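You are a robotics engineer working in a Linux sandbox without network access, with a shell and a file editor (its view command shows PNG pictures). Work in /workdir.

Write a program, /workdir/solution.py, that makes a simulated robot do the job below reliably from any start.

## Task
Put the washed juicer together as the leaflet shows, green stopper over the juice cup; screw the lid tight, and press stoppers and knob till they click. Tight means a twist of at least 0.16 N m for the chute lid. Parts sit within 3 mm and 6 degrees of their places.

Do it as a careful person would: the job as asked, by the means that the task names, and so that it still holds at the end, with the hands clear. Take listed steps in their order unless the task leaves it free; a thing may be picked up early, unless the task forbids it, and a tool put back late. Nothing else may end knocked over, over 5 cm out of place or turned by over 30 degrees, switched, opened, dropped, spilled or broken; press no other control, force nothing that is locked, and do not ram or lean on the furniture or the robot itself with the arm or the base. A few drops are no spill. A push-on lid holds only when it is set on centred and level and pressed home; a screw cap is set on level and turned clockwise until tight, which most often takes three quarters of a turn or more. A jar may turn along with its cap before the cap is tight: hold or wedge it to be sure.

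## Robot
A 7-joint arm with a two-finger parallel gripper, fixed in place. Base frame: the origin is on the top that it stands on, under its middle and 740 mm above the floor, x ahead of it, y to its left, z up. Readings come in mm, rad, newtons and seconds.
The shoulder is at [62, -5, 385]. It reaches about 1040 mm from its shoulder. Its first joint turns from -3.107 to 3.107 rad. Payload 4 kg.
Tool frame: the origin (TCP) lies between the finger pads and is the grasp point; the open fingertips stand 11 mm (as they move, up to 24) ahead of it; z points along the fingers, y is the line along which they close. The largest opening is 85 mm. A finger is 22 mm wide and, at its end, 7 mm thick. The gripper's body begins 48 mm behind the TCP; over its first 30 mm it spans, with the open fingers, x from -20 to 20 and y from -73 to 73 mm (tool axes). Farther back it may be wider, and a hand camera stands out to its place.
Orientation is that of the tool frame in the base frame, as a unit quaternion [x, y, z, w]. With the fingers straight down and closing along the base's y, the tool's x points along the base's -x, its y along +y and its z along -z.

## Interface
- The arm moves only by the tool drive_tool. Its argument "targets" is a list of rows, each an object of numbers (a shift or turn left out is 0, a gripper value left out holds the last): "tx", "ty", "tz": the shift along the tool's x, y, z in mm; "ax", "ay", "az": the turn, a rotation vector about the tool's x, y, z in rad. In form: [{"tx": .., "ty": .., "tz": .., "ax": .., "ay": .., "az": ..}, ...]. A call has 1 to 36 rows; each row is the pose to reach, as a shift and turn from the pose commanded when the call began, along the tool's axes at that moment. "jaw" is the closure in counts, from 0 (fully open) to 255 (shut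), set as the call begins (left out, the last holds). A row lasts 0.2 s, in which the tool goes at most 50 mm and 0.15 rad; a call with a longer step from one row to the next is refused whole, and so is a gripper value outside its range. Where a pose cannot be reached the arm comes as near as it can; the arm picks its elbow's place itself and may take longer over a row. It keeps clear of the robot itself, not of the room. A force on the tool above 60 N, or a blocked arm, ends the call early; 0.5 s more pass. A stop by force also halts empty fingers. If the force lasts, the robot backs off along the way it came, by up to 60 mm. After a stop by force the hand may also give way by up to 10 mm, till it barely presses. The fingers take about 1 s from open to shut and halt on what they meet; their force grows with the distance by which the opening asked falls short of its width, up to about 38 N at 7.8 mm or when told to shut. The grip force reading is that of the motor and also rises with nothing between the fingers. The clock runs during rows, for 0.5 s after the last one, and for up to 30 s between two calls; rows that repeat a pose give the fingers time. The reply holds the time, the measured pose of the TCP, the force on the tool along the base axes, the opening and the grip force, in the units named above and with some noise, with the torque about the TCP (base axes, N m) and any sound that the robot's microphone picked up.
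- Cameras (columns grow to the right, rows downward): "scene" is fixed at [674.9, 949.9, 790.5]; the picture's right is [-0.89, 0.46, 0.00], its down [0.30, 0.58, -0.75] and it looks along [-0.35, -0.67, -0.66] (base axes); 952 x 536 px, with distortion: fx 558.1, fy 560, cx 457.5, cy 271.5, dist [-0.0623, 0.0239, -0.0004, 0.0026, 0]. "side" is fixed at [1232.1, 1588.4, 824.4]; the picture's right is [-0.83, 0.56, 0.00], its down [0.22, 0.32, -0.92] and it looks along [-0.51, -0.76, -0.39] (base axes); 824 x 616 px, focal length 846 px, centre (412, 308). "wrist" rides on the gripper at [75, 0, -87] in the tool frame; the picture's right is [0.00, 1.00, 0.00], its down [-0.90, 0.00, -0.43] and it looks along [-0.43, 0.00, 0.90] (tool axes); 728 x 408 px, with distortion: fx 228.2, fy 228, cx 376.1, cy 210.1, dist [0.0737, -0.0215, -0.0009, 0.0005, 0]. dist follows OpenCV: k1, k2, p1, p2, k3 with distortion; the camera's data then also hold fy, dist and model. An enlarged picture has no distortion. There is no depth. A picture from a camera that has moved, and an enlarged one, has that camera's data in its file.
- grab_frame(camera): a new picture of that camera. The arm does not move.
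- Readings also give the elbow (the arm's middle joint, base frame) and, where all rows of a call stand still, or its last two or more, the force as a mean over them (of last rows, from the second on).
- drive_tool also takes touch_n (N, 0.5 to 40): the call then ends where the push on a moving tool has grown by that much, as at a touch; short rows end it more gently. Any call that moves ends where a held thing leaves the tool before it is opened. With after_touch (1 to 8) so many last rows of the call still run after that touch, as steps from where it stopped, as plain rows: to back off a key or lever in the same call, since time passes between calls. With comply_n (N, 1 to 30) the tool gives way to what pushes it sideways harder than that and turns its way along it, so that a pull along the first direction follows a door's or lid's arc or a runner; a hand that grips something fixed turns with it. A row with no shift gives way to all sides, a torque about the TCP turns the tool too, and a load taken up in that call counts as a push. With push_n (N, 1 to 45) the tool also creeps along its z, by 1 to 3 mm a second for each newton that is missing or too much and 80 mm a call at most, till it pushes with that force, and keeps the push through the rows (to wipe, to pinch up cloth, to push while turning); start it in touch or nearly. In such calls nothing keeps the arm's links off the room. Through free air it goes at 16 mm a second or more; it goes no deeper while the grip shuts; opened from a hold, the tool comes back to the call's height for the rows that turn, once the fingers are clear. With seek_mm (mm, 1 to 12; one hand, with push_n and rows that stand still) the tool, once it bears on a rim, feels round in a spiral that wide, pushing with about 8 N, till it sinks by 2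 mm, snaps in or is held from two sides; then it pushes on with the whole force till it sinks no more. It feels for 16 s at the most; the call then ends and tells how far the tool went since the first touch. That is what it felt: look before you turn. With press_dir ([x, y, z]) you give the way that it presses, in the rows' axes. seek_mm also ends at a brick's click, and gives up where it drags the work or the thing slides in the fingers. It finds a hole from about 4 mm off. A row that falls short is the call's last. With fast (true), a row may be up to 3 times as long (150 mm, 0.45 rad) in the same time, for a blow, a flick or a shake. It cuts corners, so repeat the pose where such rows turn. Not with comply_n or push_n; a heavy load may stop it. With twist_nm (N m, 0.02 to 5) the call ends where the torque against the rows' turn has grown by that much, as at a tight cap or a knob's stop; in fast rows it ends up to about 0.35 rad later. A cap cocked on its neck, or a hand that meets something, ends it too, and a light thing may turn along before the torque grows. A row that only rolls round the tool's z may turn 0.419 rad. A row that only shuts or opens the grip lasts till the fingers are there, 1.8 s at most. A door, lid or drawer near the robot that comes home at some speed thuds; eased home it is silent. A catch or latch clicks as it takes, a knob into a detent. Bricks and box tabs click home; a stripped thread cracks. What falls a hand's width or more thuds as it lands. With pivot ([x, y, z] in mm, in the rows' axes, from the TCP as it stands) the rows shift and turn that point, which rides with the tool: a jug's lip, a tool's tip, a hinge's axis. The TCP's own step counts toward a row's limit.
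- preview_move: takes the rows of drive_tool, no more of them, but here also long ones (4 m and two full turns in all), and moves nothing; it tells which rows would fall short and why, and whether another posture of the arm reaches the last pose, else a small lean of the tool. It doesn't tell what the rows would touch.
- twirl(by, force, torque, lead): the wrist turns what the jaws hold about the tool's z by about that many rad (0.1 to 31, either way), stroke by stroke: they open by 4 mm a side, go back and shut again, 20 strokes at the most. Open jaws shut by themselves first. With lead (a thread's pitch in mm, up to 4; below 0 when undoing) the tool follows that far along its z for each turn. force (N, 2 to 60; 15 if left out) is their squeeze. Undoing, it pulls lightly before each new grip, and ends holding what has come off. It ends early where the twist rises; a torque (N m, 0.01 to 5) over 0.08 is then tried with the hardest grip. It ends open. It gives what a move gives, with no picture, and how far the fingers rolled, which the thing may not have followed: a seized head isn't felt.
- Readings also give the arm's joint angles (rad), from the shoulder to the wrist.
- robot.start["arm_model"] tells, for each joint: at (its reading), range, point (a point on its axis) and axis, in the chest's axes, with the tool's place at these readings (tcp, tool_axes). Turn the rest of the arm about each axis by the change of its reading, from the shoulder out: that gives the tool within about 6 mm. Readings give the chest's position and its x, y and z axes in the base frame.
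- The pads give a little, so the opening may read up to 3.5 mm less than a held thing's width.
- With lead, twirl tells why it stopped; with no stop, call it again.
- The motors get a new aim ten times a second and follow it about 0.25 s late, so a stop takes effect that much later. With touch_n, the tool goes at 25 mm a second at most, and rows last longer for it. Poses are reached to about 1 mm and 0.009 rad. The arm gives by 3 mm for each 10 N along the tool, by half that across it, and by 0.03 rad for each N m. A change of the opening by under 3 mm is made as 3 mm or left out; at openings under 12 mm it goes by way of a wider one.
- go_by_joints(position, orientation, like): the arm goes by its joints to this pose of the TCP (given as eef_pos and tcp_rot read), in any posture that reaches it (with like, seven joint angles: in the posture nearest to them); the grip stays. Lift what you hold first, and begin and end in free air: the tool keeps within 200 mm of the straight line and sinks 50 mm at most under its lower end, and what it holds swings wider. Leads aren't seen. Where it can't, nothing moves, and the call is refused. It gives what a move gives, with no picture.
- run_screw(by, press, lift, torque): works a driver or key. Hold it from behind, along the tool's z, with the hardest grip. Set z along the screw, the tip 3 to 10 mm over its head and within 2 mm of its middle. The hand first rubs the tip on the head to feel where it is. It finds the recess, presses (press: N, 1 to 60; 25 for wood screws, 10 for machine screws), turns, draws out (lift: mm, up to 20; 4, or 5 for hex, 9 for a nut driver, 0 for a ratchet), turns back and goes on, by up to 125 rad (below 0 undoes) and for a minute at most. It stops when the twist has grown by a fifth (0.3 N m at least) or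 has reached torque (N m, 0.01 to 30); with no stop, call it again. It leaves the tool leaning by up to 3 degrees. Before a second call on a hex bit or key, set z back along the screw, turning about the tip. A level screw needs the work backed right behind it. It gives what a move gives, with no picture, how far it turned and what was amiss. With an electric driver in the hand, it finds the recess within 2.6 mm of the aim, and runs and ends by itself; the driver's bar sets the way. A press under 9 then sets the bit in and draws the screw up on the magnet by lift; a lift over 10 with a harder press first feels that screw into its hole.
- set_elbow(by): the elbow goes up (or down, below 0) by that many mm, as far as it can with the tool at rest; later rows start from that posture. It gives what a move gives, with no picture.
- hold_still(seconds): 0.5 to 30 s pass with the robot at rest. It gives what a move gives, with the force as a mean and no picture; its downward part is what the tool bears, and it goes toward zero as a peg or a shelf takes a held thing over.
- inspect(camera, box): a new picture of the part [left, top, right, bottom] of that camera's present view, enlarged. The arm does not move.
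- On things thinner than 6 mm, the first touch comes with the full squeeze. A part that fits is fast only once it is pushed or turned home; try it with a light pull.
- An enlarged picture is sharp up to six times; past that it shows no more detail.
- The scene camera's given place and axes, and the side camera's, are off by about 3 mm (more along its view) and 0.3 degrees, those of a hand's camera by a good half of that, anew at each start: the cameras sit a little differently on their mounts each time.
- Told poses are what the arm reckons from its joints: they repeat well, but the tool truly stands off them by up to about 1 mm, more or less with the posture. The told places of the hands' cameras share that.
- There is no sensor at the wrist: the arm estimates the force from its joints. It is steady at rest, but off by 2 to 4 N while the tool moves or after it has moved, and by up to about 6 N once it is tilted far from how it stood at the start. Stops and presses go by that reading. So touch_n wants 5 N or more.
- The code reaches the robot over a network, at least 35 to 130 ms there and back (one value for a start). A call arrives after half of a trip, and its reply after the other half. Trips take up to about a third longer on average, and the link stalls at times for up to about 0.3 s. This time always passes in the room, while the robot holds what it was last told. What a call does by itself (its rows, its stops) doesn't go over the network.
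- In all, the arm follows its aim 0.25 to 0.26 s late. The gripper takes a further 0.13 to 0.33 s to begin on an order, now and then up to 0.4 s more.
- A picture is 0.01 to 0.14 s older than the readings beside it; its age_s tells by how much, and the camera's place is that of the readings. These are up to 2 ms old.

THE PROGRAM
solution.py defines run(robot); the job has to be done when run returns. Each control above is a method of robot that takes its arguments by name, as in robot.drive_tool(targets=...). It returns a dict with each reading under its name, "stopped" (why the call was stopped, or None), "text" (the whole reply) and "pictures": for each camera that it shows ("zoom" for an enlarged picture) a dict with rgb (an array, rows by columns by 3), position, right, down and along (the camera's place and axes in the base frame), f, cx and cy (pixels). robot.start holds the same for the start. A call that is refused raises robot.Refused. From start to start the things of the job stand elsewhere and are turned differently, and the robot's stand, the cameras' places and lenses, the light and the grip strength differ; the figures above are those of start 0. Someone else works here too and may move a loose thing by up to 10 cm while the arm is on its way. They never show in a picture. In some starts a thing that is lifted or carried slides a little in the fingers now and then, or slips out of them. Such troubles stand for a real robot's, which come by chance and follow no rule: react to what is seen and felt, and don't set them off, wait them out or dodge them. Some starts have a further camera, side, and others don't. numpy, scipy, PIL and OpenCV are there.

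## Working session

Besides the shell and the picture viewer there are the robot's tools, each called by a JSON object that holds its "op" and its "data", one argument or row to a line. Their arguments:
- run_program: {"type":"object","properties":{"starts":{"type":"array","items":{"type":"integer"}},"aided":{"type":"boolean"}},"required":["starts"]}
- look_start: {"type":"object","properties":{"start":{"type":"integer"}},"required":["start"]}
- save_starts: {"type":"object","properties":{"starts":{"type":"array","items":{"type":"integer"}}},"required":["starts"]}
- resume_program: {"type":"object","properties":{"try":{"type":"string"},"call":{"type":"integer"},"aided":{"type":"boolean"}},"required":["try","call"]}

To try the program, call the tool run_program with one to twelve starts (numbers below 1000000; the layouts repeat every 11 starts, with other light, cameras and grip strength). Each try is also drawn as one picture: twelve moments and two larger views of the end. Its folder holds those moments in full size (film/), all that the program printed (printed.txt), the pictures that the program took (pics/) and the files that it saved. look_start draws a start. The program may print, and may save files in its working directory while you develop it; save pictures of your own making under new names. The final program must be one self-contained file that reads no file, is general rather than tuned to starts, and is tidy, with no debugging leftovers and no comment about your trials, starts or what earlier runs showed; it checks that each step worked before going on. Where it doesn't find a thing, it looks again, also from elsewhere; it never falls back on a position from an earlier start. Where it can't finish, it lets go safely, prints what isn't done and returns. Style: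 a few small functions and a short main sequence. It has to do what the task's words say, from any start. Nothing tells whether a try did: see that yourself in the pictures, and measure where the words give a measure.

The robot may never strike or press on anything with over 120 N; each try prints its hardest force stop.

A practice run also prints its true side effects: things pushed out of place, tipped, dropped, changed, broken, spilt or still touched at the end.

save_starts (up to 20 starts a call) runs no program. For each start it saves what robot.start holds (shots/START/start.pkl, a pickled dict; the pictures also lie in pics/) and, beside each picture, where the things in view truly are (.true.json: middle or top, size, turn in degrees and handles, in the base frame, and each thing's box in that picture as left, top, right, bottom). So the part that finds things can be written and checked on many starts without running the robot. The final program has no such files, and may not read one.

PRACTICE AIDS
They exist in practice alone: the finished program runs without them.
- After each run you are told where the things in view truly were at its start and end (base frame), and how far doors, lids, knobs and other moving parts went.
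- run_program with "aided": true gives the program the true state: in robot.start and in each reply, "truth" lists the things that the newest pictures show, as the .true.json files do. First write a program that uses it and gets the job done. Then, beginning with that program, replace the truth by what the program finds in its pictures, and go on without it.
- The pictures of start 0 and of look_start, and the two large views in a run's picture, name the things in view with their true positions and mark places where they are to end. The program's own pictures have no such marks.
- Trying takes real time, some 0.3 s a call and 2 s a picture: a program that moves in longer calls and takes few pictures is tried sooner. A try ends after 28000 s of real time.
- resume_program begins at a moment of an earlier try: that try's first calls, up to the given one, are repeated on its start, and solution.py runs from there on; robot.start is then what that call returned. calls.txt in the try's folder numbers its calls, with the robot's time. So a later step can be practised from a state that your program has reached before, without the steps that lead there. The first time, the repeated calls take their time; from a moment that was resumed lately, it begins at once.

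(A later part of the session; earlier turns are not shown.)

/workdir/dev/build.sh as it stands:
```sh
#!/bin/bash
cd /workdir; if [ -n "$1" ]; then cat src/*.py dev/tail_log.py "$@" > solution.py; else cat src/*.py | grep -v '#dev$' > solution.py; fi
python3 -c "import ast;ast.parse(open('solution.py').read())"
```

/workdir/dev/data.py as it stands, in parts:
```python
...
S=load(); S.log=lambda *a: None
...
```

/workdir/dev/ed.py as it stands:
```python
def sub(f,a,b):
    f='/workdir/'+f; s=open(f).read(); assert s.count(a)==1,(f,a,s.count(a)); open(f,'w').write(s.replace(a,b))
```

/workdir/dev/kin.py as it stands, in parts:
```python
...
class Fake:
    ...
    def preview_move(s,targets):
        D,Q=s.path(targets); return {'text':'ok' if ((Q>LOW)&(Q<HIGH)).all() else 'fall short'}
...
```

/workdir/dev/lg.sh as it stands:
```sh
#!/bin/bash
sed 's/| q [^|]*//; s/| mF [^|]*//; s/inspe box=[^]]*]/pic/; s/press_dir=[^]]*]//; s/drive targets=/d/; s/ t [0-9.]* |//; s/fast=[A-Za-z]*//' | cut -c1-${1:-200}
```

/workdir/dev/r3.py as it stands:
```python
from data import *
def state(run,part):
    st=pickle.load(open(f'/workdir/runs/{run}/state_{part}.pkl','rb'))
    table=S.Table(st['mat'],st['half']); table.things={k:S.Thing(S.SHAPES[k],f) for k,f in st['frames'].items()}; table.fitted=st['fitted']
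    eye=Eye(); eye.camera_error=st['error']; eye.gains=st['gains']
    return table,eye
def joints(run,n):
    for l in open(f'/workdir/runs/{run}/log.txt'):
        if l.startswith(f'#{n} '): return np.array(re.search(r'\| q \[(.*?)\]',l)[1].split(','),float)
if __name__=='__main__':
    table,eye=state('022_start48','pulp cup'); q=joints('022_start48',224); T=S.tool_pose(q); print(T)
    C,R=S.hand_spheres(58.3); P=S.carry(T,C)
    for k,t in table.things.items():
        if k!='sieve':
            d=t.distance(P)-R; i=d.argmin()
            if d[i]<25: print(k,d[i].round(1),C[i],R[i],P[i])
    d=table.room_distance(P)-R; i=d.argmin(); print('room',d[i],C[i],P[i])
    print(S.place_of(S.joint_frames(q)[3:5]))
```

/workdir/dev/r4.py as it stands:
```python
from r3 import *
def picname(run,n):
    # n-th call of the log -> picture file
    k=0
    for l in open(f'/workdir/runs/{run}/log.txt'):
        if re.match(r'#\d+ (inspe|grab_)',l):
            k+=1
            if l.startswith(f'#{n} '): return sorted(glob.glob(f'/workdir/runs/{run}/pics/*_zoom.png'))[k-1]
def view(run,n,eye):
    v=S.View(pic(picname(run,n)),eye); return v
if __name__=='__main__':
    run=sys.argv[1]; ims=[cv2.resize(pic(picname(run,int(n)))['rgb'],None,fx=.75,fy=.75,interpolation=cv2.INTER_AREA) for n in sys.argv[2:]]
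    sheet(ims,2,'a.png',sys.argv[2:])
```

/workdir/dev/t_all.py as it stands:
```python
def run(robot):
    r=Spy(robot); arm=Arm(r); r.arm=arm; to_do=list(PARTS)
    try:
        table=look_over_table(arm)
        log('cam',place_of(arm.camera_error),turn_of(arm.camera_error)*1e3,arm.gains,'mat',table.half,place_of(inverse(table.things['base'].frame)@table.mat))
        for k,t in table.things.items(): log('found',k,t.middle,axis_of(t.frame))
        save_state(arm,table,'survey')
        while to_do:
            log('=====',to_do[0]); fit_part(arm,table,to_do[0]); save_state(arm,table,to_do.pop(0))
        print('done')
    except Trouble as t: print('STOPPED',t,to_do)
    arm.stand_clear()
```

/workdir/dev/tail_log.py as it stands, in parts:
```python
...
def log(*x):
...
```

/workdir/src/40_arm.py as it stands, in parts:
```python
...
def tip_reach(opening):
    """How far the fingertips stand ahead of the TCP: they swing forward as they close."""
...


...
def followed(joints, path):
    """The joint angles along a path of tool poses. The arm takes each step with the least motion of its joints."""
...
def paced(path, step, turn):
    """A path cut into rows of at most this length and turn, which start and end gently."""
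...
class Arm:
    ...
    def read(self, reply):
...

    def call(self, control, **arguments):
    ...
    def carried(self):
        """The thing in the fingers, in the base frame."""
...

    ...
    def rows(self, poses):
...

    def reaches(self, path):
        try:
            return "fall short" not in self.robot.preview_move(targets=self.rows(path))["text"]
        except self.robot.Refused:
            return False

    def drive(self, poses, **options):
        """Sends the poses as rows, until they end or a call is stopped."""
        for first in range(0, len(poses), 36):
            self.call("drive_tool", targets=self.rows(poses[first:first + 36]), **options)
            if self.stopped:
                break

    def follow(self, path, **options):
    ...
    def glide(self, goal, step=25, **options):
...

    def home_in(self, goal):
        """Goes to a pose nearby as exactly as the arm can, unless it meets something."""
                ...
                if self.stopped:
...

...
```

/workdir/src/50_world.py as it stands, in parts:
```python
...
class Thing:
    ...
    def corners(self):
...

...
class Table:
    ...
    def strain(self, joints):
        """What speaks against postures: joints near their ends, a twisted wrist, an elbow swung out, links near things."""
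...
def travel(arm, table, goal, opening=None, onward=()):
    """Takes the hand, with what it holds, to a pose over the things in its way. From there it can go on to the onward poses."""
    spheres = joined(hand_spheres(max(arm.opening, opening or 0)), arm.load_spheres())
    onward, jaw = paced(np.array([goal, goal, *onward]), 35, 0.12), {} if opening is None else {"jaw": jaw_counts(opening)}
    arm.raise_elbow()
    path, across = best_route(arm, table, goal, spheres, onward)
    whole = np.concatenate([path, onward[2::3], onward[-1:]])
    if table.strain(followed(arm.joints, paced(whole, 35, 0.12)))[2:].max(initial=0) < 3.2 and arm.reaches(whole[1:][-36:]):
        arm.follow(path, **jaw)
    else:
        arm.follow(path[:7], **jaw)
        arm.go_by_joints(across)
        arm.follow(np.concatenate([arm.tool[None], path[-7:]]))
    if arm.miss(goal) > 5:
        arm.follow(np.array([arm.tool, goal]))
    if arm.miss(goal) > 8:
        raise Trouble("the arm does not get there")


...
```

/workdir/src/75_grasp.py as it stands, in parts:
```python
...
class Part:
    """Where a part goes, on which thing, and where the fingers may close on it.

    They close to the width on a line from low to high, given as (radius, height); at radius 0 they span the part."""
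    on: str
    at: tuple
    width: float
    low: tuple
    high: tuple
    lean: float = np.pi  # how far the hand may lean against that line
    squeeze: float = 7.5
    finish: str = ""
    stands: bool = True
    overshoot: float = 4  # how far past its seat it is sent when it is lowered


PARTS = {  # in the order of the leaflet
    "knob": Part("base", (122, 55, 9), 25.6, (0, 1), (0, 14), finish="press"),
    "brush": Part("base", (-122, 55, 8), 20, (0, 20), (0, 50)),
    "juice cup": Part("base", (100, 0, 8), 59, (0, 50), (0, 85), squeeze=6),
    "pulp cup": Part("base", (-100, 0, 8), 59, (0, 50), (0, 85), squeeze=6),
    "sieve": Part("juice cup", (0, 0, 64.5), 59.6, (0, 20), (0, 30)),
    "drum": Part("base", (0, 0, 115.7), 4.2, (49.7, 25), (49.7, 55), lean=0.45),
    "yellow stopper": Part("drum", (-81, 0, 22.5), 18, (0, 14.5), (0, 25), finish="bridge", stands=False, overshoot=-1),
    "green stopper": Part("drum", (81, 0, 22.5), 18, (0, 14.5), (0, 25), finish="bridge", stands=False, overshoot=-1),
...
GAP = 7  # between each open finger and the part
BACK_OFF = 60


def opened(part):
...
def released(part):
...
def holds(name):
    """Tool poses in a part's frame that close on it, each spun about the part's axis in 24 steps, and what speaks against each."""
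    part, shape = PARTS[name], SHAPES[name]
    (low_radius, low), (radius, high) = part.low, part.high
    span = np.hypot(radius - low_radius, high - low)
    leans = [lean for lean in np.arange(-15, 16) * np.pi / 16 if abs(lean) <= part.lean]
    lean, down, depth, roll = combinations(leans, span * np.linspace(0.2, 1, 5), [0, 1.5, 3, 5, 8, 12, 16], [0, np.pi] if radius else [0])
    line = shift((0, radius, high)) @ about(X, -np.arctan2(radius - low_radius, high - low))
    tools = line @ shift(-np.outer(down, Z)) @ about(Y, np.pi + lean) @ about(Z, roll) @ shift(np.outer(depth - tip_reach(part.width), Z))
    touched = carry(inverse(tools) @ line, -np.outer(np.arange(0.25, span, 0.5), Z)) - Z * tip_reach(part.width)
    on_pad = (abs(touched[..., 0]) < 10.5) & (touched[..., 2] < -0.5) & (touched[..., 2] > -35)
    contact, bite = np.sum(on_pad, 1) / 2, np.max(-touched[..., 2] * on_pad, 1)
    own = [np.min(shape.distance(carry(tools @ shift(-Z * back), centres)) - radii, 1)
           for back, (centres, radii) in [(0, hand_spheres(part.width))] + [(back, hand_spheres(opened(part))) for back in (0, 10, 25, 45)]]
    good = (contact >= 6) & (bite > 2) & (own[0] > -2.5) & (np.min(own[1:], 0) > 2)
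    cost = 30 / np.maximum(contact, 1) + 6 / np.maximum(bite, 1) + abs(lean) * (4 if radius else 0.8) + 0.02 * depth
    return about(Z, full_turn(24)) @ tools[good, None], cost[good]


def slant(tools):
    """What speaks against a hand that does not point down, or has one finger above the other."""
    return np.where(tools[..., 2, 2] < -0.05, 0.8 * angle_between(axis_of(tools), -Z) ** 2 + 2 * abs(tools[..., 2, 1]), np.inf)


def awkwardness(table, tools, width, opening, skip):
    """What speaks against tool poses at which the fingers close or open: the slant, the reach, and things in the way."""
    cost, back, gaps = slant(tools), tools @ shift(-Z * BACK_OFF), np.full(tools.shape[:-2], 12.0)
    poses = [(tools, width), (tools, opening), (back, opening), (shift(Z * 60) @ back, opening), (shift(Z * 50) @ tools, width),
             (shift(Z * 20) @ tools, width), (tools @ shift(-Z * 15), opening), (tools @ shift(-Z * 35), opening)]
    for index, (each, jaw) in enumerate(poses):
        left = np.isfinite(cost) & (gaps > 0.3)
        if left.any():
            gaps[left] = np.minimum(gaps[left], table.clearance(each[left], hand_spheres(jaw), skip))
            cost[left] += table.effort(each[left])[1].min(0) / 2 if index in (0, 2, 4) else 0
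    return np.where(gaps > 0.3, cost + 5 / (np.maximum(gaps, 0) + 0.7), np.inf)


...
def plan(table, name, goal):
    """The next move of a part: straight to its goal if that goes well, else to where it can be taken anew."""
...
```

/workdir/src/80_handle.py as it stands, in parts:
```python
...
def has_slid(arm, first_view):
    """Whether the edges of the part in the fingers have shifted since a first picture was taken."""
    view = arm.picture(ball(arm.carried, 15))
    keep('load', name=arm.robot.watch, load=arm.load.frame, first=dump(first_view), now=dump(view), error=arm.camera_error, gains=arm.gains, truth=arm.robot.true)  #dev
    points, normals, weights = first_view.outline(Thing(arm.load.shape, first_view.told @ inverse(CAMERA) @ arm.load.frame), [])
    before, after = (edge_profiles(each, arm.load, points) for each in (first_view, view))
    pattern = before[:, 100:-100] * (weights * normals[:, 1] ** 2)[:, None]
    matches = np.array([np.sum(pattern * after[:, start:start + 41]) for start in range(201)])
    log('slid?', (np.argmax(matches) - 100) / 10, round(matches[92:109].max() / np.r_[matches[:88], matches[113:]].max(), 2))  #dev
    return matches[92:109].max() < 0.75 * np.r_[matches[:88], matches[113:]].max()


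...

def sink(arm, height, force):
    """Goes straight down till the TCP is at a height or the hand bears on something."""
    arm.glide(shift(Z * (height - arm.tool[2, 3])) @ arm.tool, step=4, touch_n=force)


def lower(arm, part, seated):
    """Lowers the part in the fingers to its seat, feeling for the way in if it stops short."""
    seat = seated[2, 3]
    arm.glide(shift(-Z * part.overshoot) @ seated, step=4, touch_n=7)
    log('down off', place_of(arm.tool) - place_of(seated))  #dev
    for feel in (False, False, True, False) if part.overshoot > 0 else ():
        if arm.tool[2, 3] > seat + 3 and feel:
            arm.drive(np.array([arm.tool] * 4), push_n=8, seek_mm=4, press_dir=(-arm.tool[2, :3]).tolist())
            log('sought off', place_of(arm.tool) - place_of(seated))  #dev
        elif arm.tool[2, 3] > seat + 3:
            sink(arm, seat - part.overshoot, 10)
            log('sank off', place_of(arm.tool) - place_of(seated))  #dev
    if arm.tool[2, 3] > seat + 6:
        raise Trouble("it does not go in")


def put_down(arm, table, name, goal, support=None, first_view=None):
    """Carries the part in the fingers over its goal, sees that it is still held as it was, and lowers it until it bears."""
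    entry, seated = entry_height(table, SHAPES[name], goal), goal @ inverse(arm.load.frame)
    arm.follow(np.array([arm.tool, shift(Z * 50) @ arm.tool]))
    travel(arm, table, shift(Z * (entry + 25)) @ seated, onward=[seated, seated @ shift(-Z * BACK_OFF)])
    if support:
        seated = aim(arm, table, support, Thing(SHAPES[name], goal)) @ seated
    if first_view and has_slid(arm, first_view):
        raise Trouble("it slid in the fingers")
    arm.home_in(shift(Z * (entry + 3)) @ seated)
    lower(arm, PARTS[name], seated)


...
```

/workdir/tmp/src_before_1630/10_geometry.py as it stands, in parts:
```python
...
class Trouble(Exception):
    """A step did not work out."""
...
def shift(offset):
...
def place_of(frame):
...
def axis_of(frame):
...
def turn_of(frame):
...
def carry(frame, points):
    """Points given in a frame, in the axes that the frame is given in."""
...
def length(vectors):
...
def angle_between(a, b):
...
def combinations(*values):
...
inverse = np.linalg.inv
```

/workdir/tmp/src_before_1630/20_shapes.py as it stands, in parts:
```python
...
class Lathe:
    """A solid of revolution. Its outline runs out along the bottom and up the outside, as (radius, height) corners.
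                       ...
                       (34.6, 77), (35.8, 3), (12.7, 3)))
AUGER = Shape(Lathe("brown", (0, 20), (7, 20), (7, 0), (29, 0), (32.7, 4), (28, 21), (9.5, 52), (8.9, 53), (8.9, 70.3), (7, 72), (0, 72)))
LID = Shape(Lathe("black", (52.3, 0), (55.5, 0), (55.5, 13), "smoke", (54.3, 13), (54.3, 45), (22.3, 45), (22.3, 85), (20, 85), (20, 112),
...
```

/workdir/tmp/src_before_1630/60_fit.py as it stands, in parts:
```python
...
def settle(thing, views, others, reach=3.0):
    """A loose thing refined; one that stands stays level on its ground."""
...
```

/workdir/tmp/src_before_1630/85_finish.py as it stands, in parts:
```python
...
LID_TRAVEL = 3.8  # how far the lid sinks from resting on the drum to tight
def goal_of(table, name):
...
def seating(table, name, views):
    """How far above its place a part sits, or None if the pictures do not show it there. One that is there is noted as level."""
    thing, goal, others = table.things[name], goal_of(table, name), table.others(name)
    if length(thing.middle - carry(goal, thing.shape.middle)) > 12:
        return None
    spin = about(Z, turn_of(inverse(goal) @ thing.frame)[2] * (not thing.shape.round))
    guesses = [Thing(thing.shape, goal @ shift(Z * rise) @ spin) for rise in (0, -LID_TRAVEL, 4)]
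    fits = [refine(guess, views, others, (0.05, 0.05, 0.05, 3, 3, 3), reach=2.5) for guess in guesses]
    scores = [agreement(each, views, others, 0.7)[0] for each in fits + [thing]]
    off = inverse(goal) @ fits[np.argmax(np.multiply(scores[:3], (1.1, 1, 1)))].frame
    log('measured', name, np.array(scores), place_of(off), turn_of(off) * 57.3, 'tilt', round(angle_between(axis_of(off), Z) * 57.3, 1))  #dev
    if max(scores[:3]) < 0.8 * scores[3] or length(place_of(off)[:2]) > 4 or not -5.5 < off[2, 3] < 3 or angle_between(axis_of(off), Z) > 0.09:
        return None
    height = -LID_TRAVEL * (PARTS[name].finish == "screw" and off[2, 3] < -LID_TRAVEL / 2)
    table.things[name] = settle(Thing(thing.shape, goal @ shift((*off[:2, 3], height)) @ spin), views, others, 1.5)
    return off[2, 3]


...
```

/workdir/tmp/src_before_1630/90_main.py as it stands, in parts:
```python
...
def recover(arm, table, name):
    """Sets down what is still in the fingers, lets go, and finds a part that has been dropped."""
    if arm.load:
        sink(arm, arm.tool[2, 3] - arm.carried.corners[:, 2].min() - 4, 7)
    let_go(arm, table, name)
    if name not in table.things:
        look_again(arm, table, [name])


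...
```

```bash
cd /workdir/dev; python3 - <<'E'
from ed import sub
sub('src/20_shapes.py','''(8.9, 70.3), (7, 72), (0, 72)))''','''(8.9, 70.3), (7, 72), (0, 72)),
              bulk=[Lathe((0, 21), (30, 21), (15, 53.5), (0, 53.5))])''')
sub('src/75_grasp.py','''combinations(leans, span * np.linspace(0.2, 1, 5), [0, 1.5, 3, 5, 8, 12, 16], [0, np.pi] if radius else [0])''','''combinations(leans, [-8, -4, *np.linspace(0.2, 1, 5) * span], [0, 1.5, 3, 5, 8, 12, 16], [0, np.pi][:1 + (radius > 0)])''')
sub('src/75_grasp.py','''(own[0] > -2.5)''','''(own[0] > (-2.5 if radius else -1))''')
sub('src/75_grasp.py','''    poses = [(tools, width), (tools, opening), (back, opening), (shift(Z * 60) @ back, opening), (shift(Z * 50) @ tools, width),
             (shift(Z * 20) @ tools, width), (tools''','''    poses = [(tools, width - PADS_GIVE), (tools, opening), (back, opening), (shift(Z * 60) @ back, opening), (shift(Z * 50) @ tools, width),
             (shift(Z * 20) @ tools, width), (tools''')
sub('src/75_grasp.py','''BACK_OFF = 60
''','''PADS_GIVE, BACK_OFF = 3, 60
''')
sub('src/80_handle.py','''    return matches[92:109].max() < 0.75 * np.r_[matches[:88], matches[113:]].max()''','''    return weights.sum() > 5 and matches[92:109].max() < 0.75 * np.r_[matches[:88], matches[113:]].max()''')
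sub('src/80_handle.py','''    pattern = before[:, 100:-100] * (weights * normals[:, 1] ** 2)[:, None]
    matches = np.array([np.sum(pattern * after[:, start:start + 41]) for start in range(201)])''','''    weights = weights * normals[:, 1] ** 2
    matches = np.array([np.sum(weights @ (before[:, 100:-100] * after[:, start:start + 41])) for start in range(201)])''')
s=open('../src/80_handle.py').read()
i=s.index('def sink('); j=s.index('def put_down(')
s=s[:i]+'''def lower(arm, part, seated):
    """Lowers the part in the fingers to its seat. Where it stops short it is tried again, also a little to each side."""
    end = shift(-Z * part.overshoot) @ seated
    for force, aside in zip([7] + [part.push] * 6, 1.2 * np.array([0 * X, 0 * X, 0 * X, X, -X, Y, -Y])):
        if aside.any():
            arm.home_in(shift(aside + Z * (arm.tool[2, 3] - end[2, 3] + 3)) @ end)
        arm.glide(shift(aside) @ end, step=4, touch_n=force)
        log('down off', place_of(arm.tool) - place_of(seated))  #dev
        if arm.tool[2, 3] < seated[2, 3] + 3.5:
            return
    if arm.tool[2, 3] > seated[2, 3] + 7.5:
        raise Trouble("it does not go in")


'''+s[j:]
open('../src/80_handle.py','w').write(s)
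sub('src/90_main.py','''        sink(arm, arm.tool[2, 3] - arm.carried.corners[:, 2].min() - 4, 7)''','''        arm.glide(shift(-Z * (arm.carried.corners[:, 2].min() + 4)) @ arm.tool, step=4, touch_n=7)''')
sub('src/75_grasp.py','''    overshoot: float = 4  # how far past its seat it is sent when it is lowered
''','''    overshoot: float = 4  # how far past its seat it is sent when it is lowered
    push: float = 10  # and how hard at the most
''')
s=open('../src/75_grasp.py').read().replace('stands=False, overshoot=-1)','stands=False, overshoot=-1.5, push=7)'); open('../src/75_grasp.py','w').write(s)
sub('src/85_finish.py','''    if max(scores[:3]) < 0.8 * scores[3] or length(place_of(off)[:2]) > 4 or not -5.5 < off[2, 3] < 3 or angle_between(axis_of(off), Z) > 0.09:
        return None
    height = -LID_TRAVEL * (PARTS[name].finish == "screw" and off[2, 3] < -LID_TRAVEL / 2)
    table.things[name] = settle(Thing(thing.shape, goal @ shift((*off[:2, 3], height)) @ spin), views, others, 1.5)
    return off[2, 3]''','''    x, y, z = carry(off, Z * thing.shape.height) - Z * thing.shape.height
    if max(scores[:3]) < 0.8 * scores[3] or np.hypot(x, y) > 4 or not -7 < z < 3 or angle_between(axis_of(off), Z) > 0.09:
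        return None
    height = -LID_TRAVEL * (PARTS[name].finish == "screw" and z < -LID_TRAVEL / 2)
    table.things[name] = settle(Thing(thing.shape, goal @ shift((x, y, height)) @ spin), views, others, 1.5)
    return z''')
sub('src/40_arm.py','''    def reaches(self, path):
        try:
            return "fall short" not in self.robot.preview_move(targets=self.rows(path))["text"]
        except self.robot.Refused:
            return False

    def drive(self, poses, **options):
        """Sends the poses as rows, until they end or a call is stopped."""
        for first in range(0, len(poses), 36):
            self.call("drive_tool", targets=self.rows(poses[first:first + 36]), **options)
            if self.stopped:
                break
''','''    def drive(self, poses, **options):
        """Sends the poses as rows, less than half a turn in each call, until they end or a call is stopped."""
        count = 1 + np.argmax(np.r_[length(turn_of(inverse(self.tool) @ poses[:36]))[1:] > 3, True])
        self.call("drive_tool", targets=self.rows(poses[:count]), **options)
        if count < len(poses) and not self.stopped:
            self.drive(poses[count:], **options)
''')
sub('src/50_world.py','''    whole = np.concatenate([path, onward[2::3], onward[-1:]])
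    if table.strain(followed(arm.joints, paced(whole, 35, 0.12)))[2:].max(initial=0) < 3.2 and arm.reaches(whole[1:][-36:]):''','''    if table.strain(followed(arm.joints, paced(np.concatenate([path, onward]), 35, 0.12)))[2:].max(initial=0) < 3.2:''')
sub('src/40_arm.py','''[1:] > 3, True])''','''[1:] > 2.85, True])''')
E
cat > r6.py <<'E'
from r3 import *
import time
for n in S.PARTS: print(n,len(S.holds(n)[1]),end='; ')
print()
for run,prev,name in (('022_start48','pulp cup','sieve'),('022_start45','pulp cup','sieve'),('022_start47','pulp cup','sieve'),('022_start13','pulp cup','sieve'),('022_start47','strainer','auger'),('022_start53','strainer','auger'),('021_start33','survey','knob'),('022_start51','survey','knob'),('022_start45','drum','yellow stopper'),('022_start51','green stopper','seal')):
    table,eye=state(run,prev); t=time.time(); S.log=lambda *a: print('   ',*a)
    hold,goal,final=S.plan(table,name,S.goal_of(table,name)); p=S.PARTS[name]
    tip=S.carry(hold,np.array([[x,0,S.tip_reach(p.width)] for x in(-11,11)]))
    print(run,name,'lean %.0f'%np.degrees(S.angle_between(S.axis_of(hold),-S.Z)),'tip r/z',np.hypot(*tip[:,:2].T),tip[:,2],final,'%.1fs'%(time.time()-t))
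E
export OMP_NUM_THREADS=1 OPENBLAS_NUM_THREADS=1; python3 r6.py
```

```text
knob 1130; brush 1127; juice cup 957; pulp cup 957; sieve 1084; drum 346; yellow stopper 1093; green stopper 1093; seal 1176; wiper 340; strainer 745; auger 262; lid 28; hopper 336; pusher 1061; 
    plan sieve [(12.7, True)]
022_start48 sieve lean 68 tip r/z [8.83 0.41] [42.25 21.92] True 1.4s
    plan sieve [(11.5, True)]
022_start45 sieve lean 45 tip r/z [ 0.71 16.26] [21.74 37.29] True 2.2s
    plan sieve [(11.4, True)]
022_start47 sieve lean 45 tip r/z [ 0.71 16.26] [21.74 37.29] True 1.5s
    plan sieve [(10.8, True)]
022_start13 sieve lean 45 tip r/z [16.26  0.71] [37.29 21.74] True 2.9s
    plan auger [(3.8, True)]
022_start47 auger lean 11 tip r/z [ 9.81 11.76] [52.75 57.04] True 0.9s
    plan auger [(4.7, True)]
022_start53 auger lean 22 tip r/z [ 9.01 11.31] [52.82 61.24] True 0.8s
    plan knob [(12.1, True)]
021_start33 knob lean 56 tip r/z [ 0.54 12.76] [ 4.41 22.7 ] True 0.9s
    plan knob [(7.5, True)]
022_start51 knob lean 22 tip r/z [ 4.04 16.29] [ 3.01 11.43] True 2.0s
    plan yellow stopper [(14.1, True)]
022_start45 yellow stopper lean 79 tip r/z [5.09 0.8 ] [39.2  17.63] True 1.1s
    plan seal [(inf, True), (18.9, False), (36.2, False), (36.4, False), (17.4, False), (56.3, False), (36.6, False)]
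022_start51 seal lean 56 tip r/z [3.62 8.61] [ 0.89 19.18] False 20.8s
```

```bash
cd /workdir/dev; cat > r7.py <<'E'
from r3 import *
run,prev,name=sys.argv[1:4]
table,eye=state(run,prev); p=S.PARTS[name]; tools,cost=S.holds(name)
pk=S.awkwardness(table,table.things[name].frame@tools,p.width,S.opened(p),name).min(1)
pl=S.awkwardness(table,S.goal_of(table,name)@tools,p.width,S.released(p),name).min(1)
for i in np.argsort(cost+pk+pl)[:12]:
    h=tools[i,0]; tip=S.carry(h,np.array([[x,0,S.tip_reach(p.width)] for x in(-11,11)])); sg=np.sign(S.axis_of(h)[0])
    print('lean %.0f'%np.degrees(S.angle_between(S.axis_of(h),-S.Z)),'x',tip[:,0]*sg,'z',tip[:,2],np.array([cost[i],pk[i],pl[i]]))
E
export OMP_NUM_THREADS=1 OPENBLAS_NUM_THREADS=1; python3 r7.py 022_start45 drum "yellow stopper"; echo; python3 r7.py 022_start13 drum "yellow stopper" | head -6
```

```text
lean 79 x [5.09 0.8 ] z [39.2  17.63] [8.54 3.17 2.42]
lean 79 x [0.8  5.09] z [17.63 39.2 ] [8.54 2.97 3.95]
lean 79 x [7.05 2.76] z [38.81 17.24] [7.25 6.08 2.47]
lean 79 x [2.76 7.05] z [17.24 38.81] [7.25 5.89 4.01]
lean 169 x [13.91 -7.67] z [34.35 38.64] [5.81  inf  inf]
lean 169 x [ 11.37 -10.2 ] z [19.5  23.79] [7.9 inf inf]
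lean 169 x [11.76 -9.81] z [21.46 25.75] [6.47  inf  inf]
lean 169 x [12.35 -9.23] z [24.4  28.69] [5.88  inf  inf]
lean 169 x [13.13 -8.45] z [28.32 32.62] [5.83  inf  inf]
lean 169 x [13.91 -7.67] z [32.25 36.54] [5.84  inf  inf]
lean 169 x [11.76 -9.81] z [19.36 23.65] [7.95  inf  inf]
lean 169 x [12.35 -9.23] z [22.3  26.59] [6.29  inf  inf]

lean 79 x [7.05 2.76] z [38.81 17.24] [7.25 2.73 2.42]
lean 79 x [2.76 7.05] z [17.24 38.81] [7.25 1.58 4.1 ]
lean 79 x [5.09 0.8 ] z [39.2  17.63] [8.54 2.16 2.37]
lean 45 x [-7.78  7.78] z [ 6.72 22.28] [4.46 2.85 5.88]
lean 45 x [-7.78  7.78] z [ 8.82 24.38] [5.67 2.83 4.7 ]
lean 79 x [0.8  5.09] z [17.63 39.2 ] [8.54 1.   4.05]
```

```bash
cd /workdir/dev; python3 - <<'E'
from ed import sub
sub('src/75_grasp.py','''tools[..., 2, 2] < -0.05''','''tools[..., 2, 2] < 0.06''')
sub('src/75_grasp.py','''    lean, down, depth, roll = combinations(leans, [-8, -4, *np.linspace(0.2, 1, 5) * span], [0, 1.5, 3, 5, 8, 12, 16], [0, np.pi][:1 + (radius > 0)])''','''    downs = [-7, -3.5, -1, *np.linspace(0.2, 1, 5) * span]
    lean, down, depth, roll = combinations(leans, downs, [0, 1.5, 3, 5, 8, 12, 16], [0, np.pi] if radius else [0])''')
E
export OMP_NUM_THREADS=1 OPENBLAS_NUM_THREADS=1; python3 r7.py 022_start45 drum "yellow stopper" | head -5; echo; python3 r7.py 022_start13 drum "yellow stopper" | head -6; timeout 500 python3 kin.py 0 1 2 3 4 5
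```

```text
lean 90 x [5. 5.] z [37. 15.] [5.71 1.72 3.41]
lean 90 x [3. 3.] z [37. 15.] [6.47 1.15 3.41]
lean 90 x [5. 5.] z [39.5 17.5] [6.84 1.99 2.97]
lean 90 x [3. 3.] z [39.5 17.5] [7.6  1.26 2.97]
lean 79 x [5.09 0.8 ] z [36.2  14.63] [6.49 2.89 2.92]

lean 79 x [7.05 2.76] z [35.81 14.24] [5.62 2.77 3.02]
lean 79 x [5.09 0.8 ] z [36.2  14.63] [6.49 2.17 2.86]
lean 90 x [5. 5.] z [15. 37.] [5.71 1.12 4.89]
lean 79 x [2.76 7.05] z [14.24 35.81] [5.62 1.62 4.71]
lean 79 x [0.8  5.09] z [14.63 36.2 ] [6.49 1.02 4.55]
lean 79 x [7.05 2.76] z [38.31 16.74] [6.89 2.74 2.48]
== 0 t 529 byj 8 elbow 4 cpu 72
  
== 1 t 549 byj 2 elbow 4 cpu 125
  pulp cup:plan pulp cup [(inf, True), (12.0, False), (11.8, False), (10.3, False), (13.1, False)]
  pulp cup:route -4.4
  sieve:plan sieve [(inf, True), (14.7, False), (37.6, False), (36.0, False), (14.1, False), (36.4, False), (36.8, False)]
== 2 t 555 byj 11 elbow 7 cpu 70
  
== 3 t 564 byj 4 elbow 9 cpu 149
  sieve:plan sieve [(inf, True), (14.6, False), (39.1, False), (36.3, False), (14.1, False), (38.3, False), (38.8, False)]
  green stopper:plan green stopper [(inf, True), (27.9, False), (27.6, False), (26.1, False), (39.6, False)]
== 4 t 555 byj 4 elbow 8 cpu 113
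  seal:plan seal [(inf, True), (21.7, False), (56.2, False), (36.2, False), (36.4, False), (36.3, False)]
== 5 t 552 byj 7 elbow 7 cpu 102
  pusher:plan pusher [(inf, True), (12.0, False), (12.5, False), (11.9, False), (12.4, False)]
```

```bash
cd /workdir; dev/build.sh dev/t_all.py
```

```text
(no output)
```

{"op": "run_program", "data": {
  "starts": [58,59,60,61,63],
  "aided": true
}}

```text
start 58: the program ran to its end; ended at 1510 s after 868 calls; force stops 0; side effects: none; picture: runs/023_start58/film.png
truly, at the start (base frame, mm): clear juice cup middle [481.0, 438.0, 55.0], turned 176.0 degrees; black pulp cup middle [528.0, -193.0, 55.0], turned -46.0 degrees; green froth sieve middle [512.0, 715.0, 21.0], turned -102.0 degrees; juicer drum middle [292.0, -53.0, 40.0], turned 90.0 degrees; orange shaft seal middle [480.0, 250.0, 22.0], turned -15.0 degrees; grey wiper frame middle [427.0, -53.0, 45.0], turned 90.0 degrees; mesh strainer middle [542.0, -32.0, 52.0], turned -2.0 degrees; brown auger middle [504.0, 565.0, 48.0], turned -76.0 degrees; red hopper middle [287.0, 622.0, 32.0], turned 90.0 degrees; black pusher middle [396.0, 633.0, 59.0], turned 4.0 degrees; mesh brush middle [492.0, 642.0, 61.0], turned 90.0 degrees; green juice stopper middle [590.0, 54.0, 13.0], turned 4.0 degrees; yellow pulp stopper middle [482.0, 371.0, 21.0], turned -165.0 degrees; chute lid middle [257.0, 497.0, 68.0], turned 7.0 degrees; speed knob middle [448.0, 43.0, 22.0], turned 173.0 degrees; juicer motor base middle [352.0, 247.0, 88.0], turned 90.0 degrees
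truly, at the end (base frame, mm): clear juice cup middle [353.0, 348.0, 63.0], turned -94.0 degrees; black pulp cup middle [353.0, 149.0, 63.0], turned 149.0 degrees; green froth sieve middle [352.0, 349.0, 100.0], turned -86.0 degrees; juicer drum middle [352.0, 249.0, 155.0], turned 91.0 degrees; orange shaft seal middle [353.0, 248.0, 137.0], turned 94.0 degrees; grey wiper frame middle [351.0, 249.0, 164.0], turned -46.0 degrees; mesh strainer middle [352.0, 249.0, 171.0], turned -46.0 degrees; brown auger middle [352.0, 248.0, 183.0], turned -77.0 degrees; red hopper middle [352.0, 249.0, 275.0], turned -106.0 degrees; black pusher middle [352.0, 249.0, 271.0], turned -13.0 degrees; mesh brush middle [298.0, 126.0, 69.0], turned 162.0 degrees; green juice stopper middle [351.0, 330.0, 163.0], turned 146.0 degrees; yellow pulp stopper middle [353.0, 168.0, 163.0], turned -46.0 degrees; chute lid middle [352.0, 249.0, 226.0], turned -130.0 degrees; speed knob middle [298.0, 370.0, 32.0], turned 45.0 degrees; juicer motor base middle [353.0, 248.0, 88.0], turned 90.0 degrees
green stopper: it has not clicked
green stopper: it has not clicked
green stopper: it has not clicked
green stopper: it has not clicked
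wiper: the fingers closed to 0.0 mm
done

start 59: the program ran to its end; ended at 1479 s after 747 calls; force stops 0; side effects: none; picture: runs/023_start59/film.png
truly, at the start (base frame, mm): clear juice cup middle [575.0, 73.0, 55.0], turned 66.0 degrees; black pulp cup middle [219.0, -510.0, 55.0], turned -56.0 degrees; green froth sieve middle [727.0, 224.0, 25.0], turned 56.0 degrees; juicer drum middle [57.0, -272.0, 40.0], turned -133.0 degrees; orange shaft seal middle [656.0, -118.0, 11.0], turned 45.0 degrees; grey wiper frame middle [100.0, -417.0, 45.0], turned -130.0 degrees; mesh strainer middle [225.0, -358.0, 52.0], turned 62.0 degrees; brown auger middle [598.0, -47.0, 48.0], turned 148.0 degrees; red hopper middle [602.0, 240.0, 32.0], turned 132.0 degrees; black pusher middle [655.0, 8.0, 59.0], turned -154.0 degrees; mesh brush middle [731.0, 106.0, 61.0], turned 45.0 degrees; green juice stopper middle [312.0, -377.0, 21.0], turned 175.0 degrees; yellow pulp stopper middle [354.0, -253.0, 21.0], turned -110.0 degrees; chute lid middle [477.0, 158.0, 68.0], turned 133.0 degrees; speed knob middle [503.0, -225.0, 22.0], turned 11.0 degrees; juicer motor base middle [353.0, -74.0, 88.0], turned 45.0 degrees
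truly, at the end (base frame, mm): clear juice cup middle [423.0, -4.0, 63.0], turned -141.0 degrees; black pulp cup middle [282.0, -145.0, 63.0], turned -77.0 degrees; green froth sieve middle [424.0, -4.0, 100.0], turned -133.0 degrees; juicer drum middle [352.0, -73.0, 155.0], turned 44.0 degrees; orange shaft seal middle [353.0, -74.0, 137.0], turned 59.0 degrees; grey wiper frame middle [352.0, -74.0, 164.0], turned -103.0 degrees; mesh strainer middle [352.0, -73.0, 171.0], turned -171.0 degrees; brown auger middle [353.0, -73.0, 183.0], turned 162.0 degrees; red hopper middle [352.0, -73.0, 275.0], turned -101.0 degrees; black pusher middle [351.0, -73.0, 271.0], turned -8.0 degrees; mesh brush middle [228.0, -121.0, 69.0], turned 60.0 degrees; green juice stopper middle [410.0, -16.0, 163.0], turned 66.0 degrees; yellow pulp stopper middle [294.0, -130.0, 163.0], turned -147.0 degrees; chute lid middle [352.0, -73.0, 226.0], turned 101.0 degrees; speed knob middle [400.0, 51.0, 32.0], turned 59.0 degrees; juicer motor base middle [353.0, -74.0, 88.0], turned 45.0 degrees
knob: go_by_joints was refused: it found no way there; nothing moved
seal: go_by_joints was refused: it found no way there; nothing moved
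seal: go_by_joints was refused: it found no way there; nothing moved
seal: go_by_joints was refused: it found no way there; nothing moved
done

start 60: the program ran to its end; ended at 284 s after 132 calls; force stops 0; side effects: none; picture: runs/023_start60/film.png
truly, at the start (base frame, mm): clear juice cup middle [556.0, 463.0, 55.0], turned 54.0 degrees; black pulp cup middle [396.0, -100.0, 55.0], turned -104.0 degrees; green froth sieve middle [434.0, 519.0, 27.0], turned -165.0 degrees; juicer drum middle [276.0, -167.0, 40.0], turned 99.0 degrees; orange shaft seal middle [462.0, 313.0, 22.0], turned 159.0 degrees; grey wiper frame middle [422.0, -241.0, 45.0], turned -87.0 degrees; mesh strainer middle [546.0, 146.0, 52.0], turned -170.0 degrees; brown auger middle [575.0, 338.0, 48.0], turned 43.0 degrees; red hopper middle [287.0, 522.0, 32.0], turned 90.0 degrees; black pusher middle [469.0, 645.0, 19.0], turned 24.0 degrees; mesh brush middle [492.0, 542.0, 61.0], turned 90.0 degrees; green juice stopper middle [549.0, -162.0, 21.0], turned 139.0 degrees; yellow pulp stopper middle [483.0, 218.0, 21.0], turned -142.0 degrees; chute lid middle [287.0, 377.0, 68.0], turned 90.0 degrees; speed knob middle [475.0, -147.0, 22.0], turned -135.0 degrees; juicer motor base middle [352.0, 147.0, 88.0], turned 90.0 degrees
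truly, at the end (base frame, mm): clear juice cup middle [556.0, 463.0, 55.0], turned 54.0 degrees; black pulp cup middle [396.0, -100.0, 55.0], turned -104.0 degrees; green froth sieve middle [434.0, 519.0, 27.0], turned -165.0 degrees; juicer drum middle [276.0, -167.0, 40.0], turned 99.0 degrees; orange shaft seal middle [462.0, 313.0, 22.0], turned 159.0 degrees; grey wiper frame middle [422.0, -241.0, 45.0], turned -87.0 degrees; mesh strainer middle [546.0, 146.0, 52.0], turned -170.0 degrees; brown auger middle [575.0, 338.0, 48.0], turned 43.0 degrees; red hopper middle [287.0, 522.0, 32.0], turned 90.0 degrees; black pusher middle [469.0, 645.0, 19.0], turned 24.0 degrees; mesh brush middle [422.0, 134.0, 69.0], turned 102.0 degrees; green juice stopper middle [549.0, -162.0, 21.0], turned 139.0 degrees; yellow pulp stopper middle [483.0, 218.0, 21.0], turned -142.0 degrees; chute lid middle [287.0, 377.0, 68.0], turned 90.0 degrees; speed knob middle [297.0, 269.0, 32.0], turned -60.0 degrees
brush: it slipped out of the fingers
STOPPED I can't find the brush ['brush', 'juice cup', 'pulp cup', 'sieve', 'drum', 'yellow stopper', 'green stopper', 'seal', 'wiper', 'strainer', 'auger', 'lid', 'hopper', 'pusher']

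start 61: the program ran to its end; ended at 1190 s after 594 calls; force stops 0; side effects: none; picture: runs/023_start61/film.png
truly, at the start (base frame, mm): clear juice cup middle [894.0, 73.0, 55.0], turned 11.0 degrees; black pulp cup middle [104.0, -499.0, 29.0], turned 121.0 degrees; green froth sieve middle [818.0, 189.0, 22.0], turned -124.0 degrees; juicer drum middle [112.0, -249.0, 40.0], turned -111.0 degrees; orange shaft seal middle [670.0, -107.0, 22.0], turned -100.0 degrees; grey wiper frame middle [303.0, -271.0, 45.0], turned -46.0 degrees; mesh strainer middle [211.0, -374.0, 52.0], turned 52.0 degrees; brown auger middle [517.0, -176.0, 48.0], turned 156.0 degrees; red hopper middle [632.0, 277.0, 32.0], turned 95.0 degrees; black pusher middle [711.0, -47.0, 59.0], turned 55.0 degrees; mesh brush middle [802.0, 106.0, 61.0], turned 45.0 degrees; green juice stopper middle [581.0, -82.0, 21.0], turned 159.0 degrees; yellow pulp stopper middle [640.0, -128.0, 21.0], turned 103.0 degrees; chute lid middle [540.0, 134.0, 68.0], turned 45.0 degrees; speed knob middle [630.0, 47.0, 22.0], turned 142.0 degrees
truly, at the end (base frame, mm): clear juice cup middle [495.0, -3.0, 63.0], turned -94.0 degrees; black pulp cup middle [353.0, -144.0, 63.0], turned -78.0 degrees; green froth sieve middle [496.0, -2.0, 100.0], turned 11.0 degrees; juicer drum middle [423.0, -74.0, 155.0], turned 47.0 degrees; orange shaft seal middle [424.0, -74.0, 137.0], turned -45.0 degrees; grey wiper frame middle [423.0, -74.0, 164.0], turned 0.0 degrees; mesh strainer middle [423.0, -74.0, 171.0], turned 98.0 degrees; brown auger middle [425.0, -74.0, 183.0], turned 171.0 degrees; red hopper middle [423.0, -74.0, 275.0], turned 79.0 degrees; black pusher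 middle [423.0, -74.0, 271.0], turned 40.0 degrees; mesh brush middle [298.0, -121.0, 69.0], turned 134.0 degrees; green juice stopper middle [479.0, -16.0, 163.0], turned 121.0 degrees; chute lid middle [423.0, -74.0, 226.0], turned 136.0 degrees; speed knob middle [471.0, 51.0, 32.0], turned -157.0 degrees; juicer motor base middle [424.0, -74.0, 88.0], turned 45.0 degrees; blue prep board middle [459.0, -110.0, 12.0], turned 45.0 degrees
done

start 63: the program ran to its end; ended at 1052 s after 591 calls; force stops 0; side effects: none; picture: runs/023_start63/film.png
truly, at the start (base frame, mm): clear juice cup middle [615.0, 216.0, 55.0], turned -8.0 degrees; black pulp cup middle [577.0, -326.0, 29.0], turned 3.0 degrees; green froth sieve middle [588.0, 426.0, 27.0], turned -88.0 degrees; juicer drum middle [381.0, -204.0, 40.0], turned -168.0 degrees; orange shaft seal middle [570.0, 353.0, 22.0], turned -153.0 degrees; grey wiper frame middle [513.0, -51.0, 45.0], turned -175.0 degrees; mesh strainer middle [640.0, -84.0, 52.0], turned 53.0 degrees; brown auger middle [674.0, 328.0, 48.0], turned -82.0 degrees; red hopper middle [387.0, 572.0, 32.0], turned 90.0 degrees; black pusher middle [511.0, 451.0, 59.0], turned -29.0 degrees; mesh brush middle [592.0, 592.0, 61.0], turned 90.0 degrees; green juice stopper middle [679.0, 83.0, 21.0], turned 91.0 degrees; yellow pulp stopper middle [550.0, 510.0, 21.0], turned -121.0 degrees; chute lid middle [387.0, 427.0, 68.0], turned 90.0 degrees; speed knob middle [696.0, 24.0, 10.0], turned -10.0 degrees; juicer motor base middle [452.0, 197.0, 88.0], turned 90.0 degrees
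truly, at the end (base frame, mm): clear juice cup middle [453.0, 297.0, 63.0], turned 7.0 degrees; black pulp cup middle [452.0, 98.0, 63.0], turned -158.0 degrees; green froth sieve middle [454.0, 297.0, 100.0], turned -103.0 degrees; juicer drum middle [452.0, 197.0, 155.0], turned 90.0 degrees; orange shaft seal middle [452.0, 197.0, 138.0], turned 89.0 degrees; grey wiper frame middle [643.0, 172.0, 45.0], turned -98.0 degrees; mesh strainer middle [640.0, -84.0, 52.0], turned 53.0 degrees; brown auger middle [674.0, 328.0, 48.0], turned -82.0 degrees; red hopper middle [387.0, 572.0, 32.0], turned 90.0 degrees; black pusher middle [511.0, 451.0, 59.0], turned -29.0 degrees; mesh brush middle [397.0, 76.0, 69.0], turned 165.0 degrees; green juice stopper middle [452.0, 278.0, 163.0], turned 133.0 degrees; yellow pulp stopper middle [452.0, 116.0, 163.0], turned -116.0 degrees; chute lid middle [387.0, 427.0, 68.0], turned 90.0 degrees; speed knob middle [397.0, 319.0, 32.0], turned -25.0 degrees; juicer motor base middle [452.0, 197.0, 88.0], turned 90.0 degrees
juice cup: the juice cup had moved
yellow stopper: it slid in the fingers
yellow stopper: it slid in the fingers
green stopper: it has not clicked
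wiper: it slipped out of the fingers
wiper: I can't get the fingers round it
wiper: I can't get the fingers round it
wiper: I can't get the fingers round it
wiper: I can't get the fingers round it
wiper: I can't get the fingers round it
wiper: I can't get the fingers round it
wiper: I can't get the fingers round it
wiper: I can't get the fingers round it
STOPPED the wiper does not go into its place ['wiper', 'strainer', 'auger', 'lid', 'hopper', 'pusher']
```

```bash
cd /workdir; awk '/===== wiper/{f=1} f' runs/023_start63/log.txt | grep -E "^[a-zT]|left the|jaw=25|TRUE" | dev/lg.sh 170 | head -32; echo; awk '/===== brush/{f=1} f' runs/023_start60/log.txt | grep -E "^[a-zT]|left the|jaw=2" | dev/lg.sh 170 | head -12
```

```text
#503 pic  TRUE [513.0, -51.0, 45.0] tilt 0 yaw -175.0
#505 pic  TRUE [513.0, -51.0, 45.0] tilt 0 yaw -175.0
study wiper [0.69] [512.52 -49.82  46.05] [0.01 0.   1.  ]
plan wiper [(5.5, True)]
#507 pic  TRUE [513.0, -51.0, 45.0] tilt 0 yaw -175.0
doubtful [] []
#508 pic  TRUE [513.0, -51.0, 45.0] tilt 0 yaw -175.0
before wiper 0.66 0.63 [-1.  0.  0.] [512.52 -49.82  46.05] [0.01 0.   1.  ]
#513 d1 jaw=254 p [499.9, -9.1, 92.9] | F [-1.2, -0.2, 1.7] | T [0.01, -0.2, -0.05] | w 8.1 | gf 32.6 | 
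#514 pic  TRUE [513.0, -50.0, 45.0] tilt 0 yaw -175.0 true-believed in tool [0.45 0.49 1.05] tilt 0.5
held wiper correction [-0.27 -1.1   0.17]
#516 d17  p [427.6, 176.0, 302.7] | F [-0.2, 0.6, 0.7] | T [-0.01, -0.17, -0.09] | w 0.0 | gf 24.2 | stopped in row 14 the held thing left the tool; the commanded pose is
TROUBLE wiper: it slipped out of the fingers
#521 pic  TRUE [643.0, 172.0, 45.0] tilt 180 yaw -98.0
#523 pic  TRUE [643.0, 172.0, 45.0] tilt 180 yaw -98.0
#525 pic  TRUE [643.0, 172.0, 45.0] tilt 180 yaw -98.0
#527 pic  TRUE [643.0, 172.0, 45.0] tilt 180 yaw -98.0
#529 pic  TRUE [643.0, 172.0, 45.0] tilt 180 yaw -98.0
#531 pic  TRUE [643.0, 172.0, 45.0] tilt 180 yaw -98.0
#533 pic  TRUE [643.0, 172.0, 45.0] tilt 180 yaw -98.0
#535 pic  TRUE [643.0, 172.0, 45.0] tilt 180 yaw -98.0
#538 pic  TRUE [643.0, 172.0, 45.0] tilt 180 yaw -98.0
#540 pic  TRUE [643.0, 172.0, 45.0] tilt 180 yaw -98.0
#542 pic  TRUE [643.0, 172.0, 45.0] tilt 180 yaw -98.0
#544 pic  TRUE [643.0, 172.0, 45.0] tilt 180 yaw -98.0
#546 pic  TRUE [643.0, 172.0, 45.0] tilt 180 yaw -98.0
study wiper [0.66] [642.56 172.76  44.84] [ 0. -0. -1.]
plan wiper [(inf, True)]
TROUBLE wiper: I can't get the fingers round it
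#550 pic  TRUE [643.0, 172.0, 45.0] tilt 180 yaw -98.0
#552 pic  TRUE [643.0, 172.0, 45.0] tilt 180 yaw -98.0
study wiper [0.66] [642.57 173.06  44.73] [ 0. -0. -1.]

study brush [0.55] [491.95 542.25  60.  ] [0. 0. 1.]
plan brush [(4.1, True)]
doubtful [] []
before brush 0.5 0.5 [0. 0. 0.] [491.95 542.25  60.  ] [0. 0. 1.]
#86 d1 jaw=218 p [488.3, 542.1, 70.8] | F [-0.7, 0.9, 0.0] | T [-0.03, 0.0, 0.0] | w 20.0 | gf 24.0 | 
held brush correction [-0.08  0.06  0.01]
#89 d28  p [402.3, 106.5, 243.5] | F [0.6, 2.1, -2.0] | T [-0.26, 0.09, -0.08] | w 12.5 | gf 0.1 | heard thud | stopped in row 23 the held thing left the tool; the comman
TROUBLE brush: it slipped out of the fingers
```

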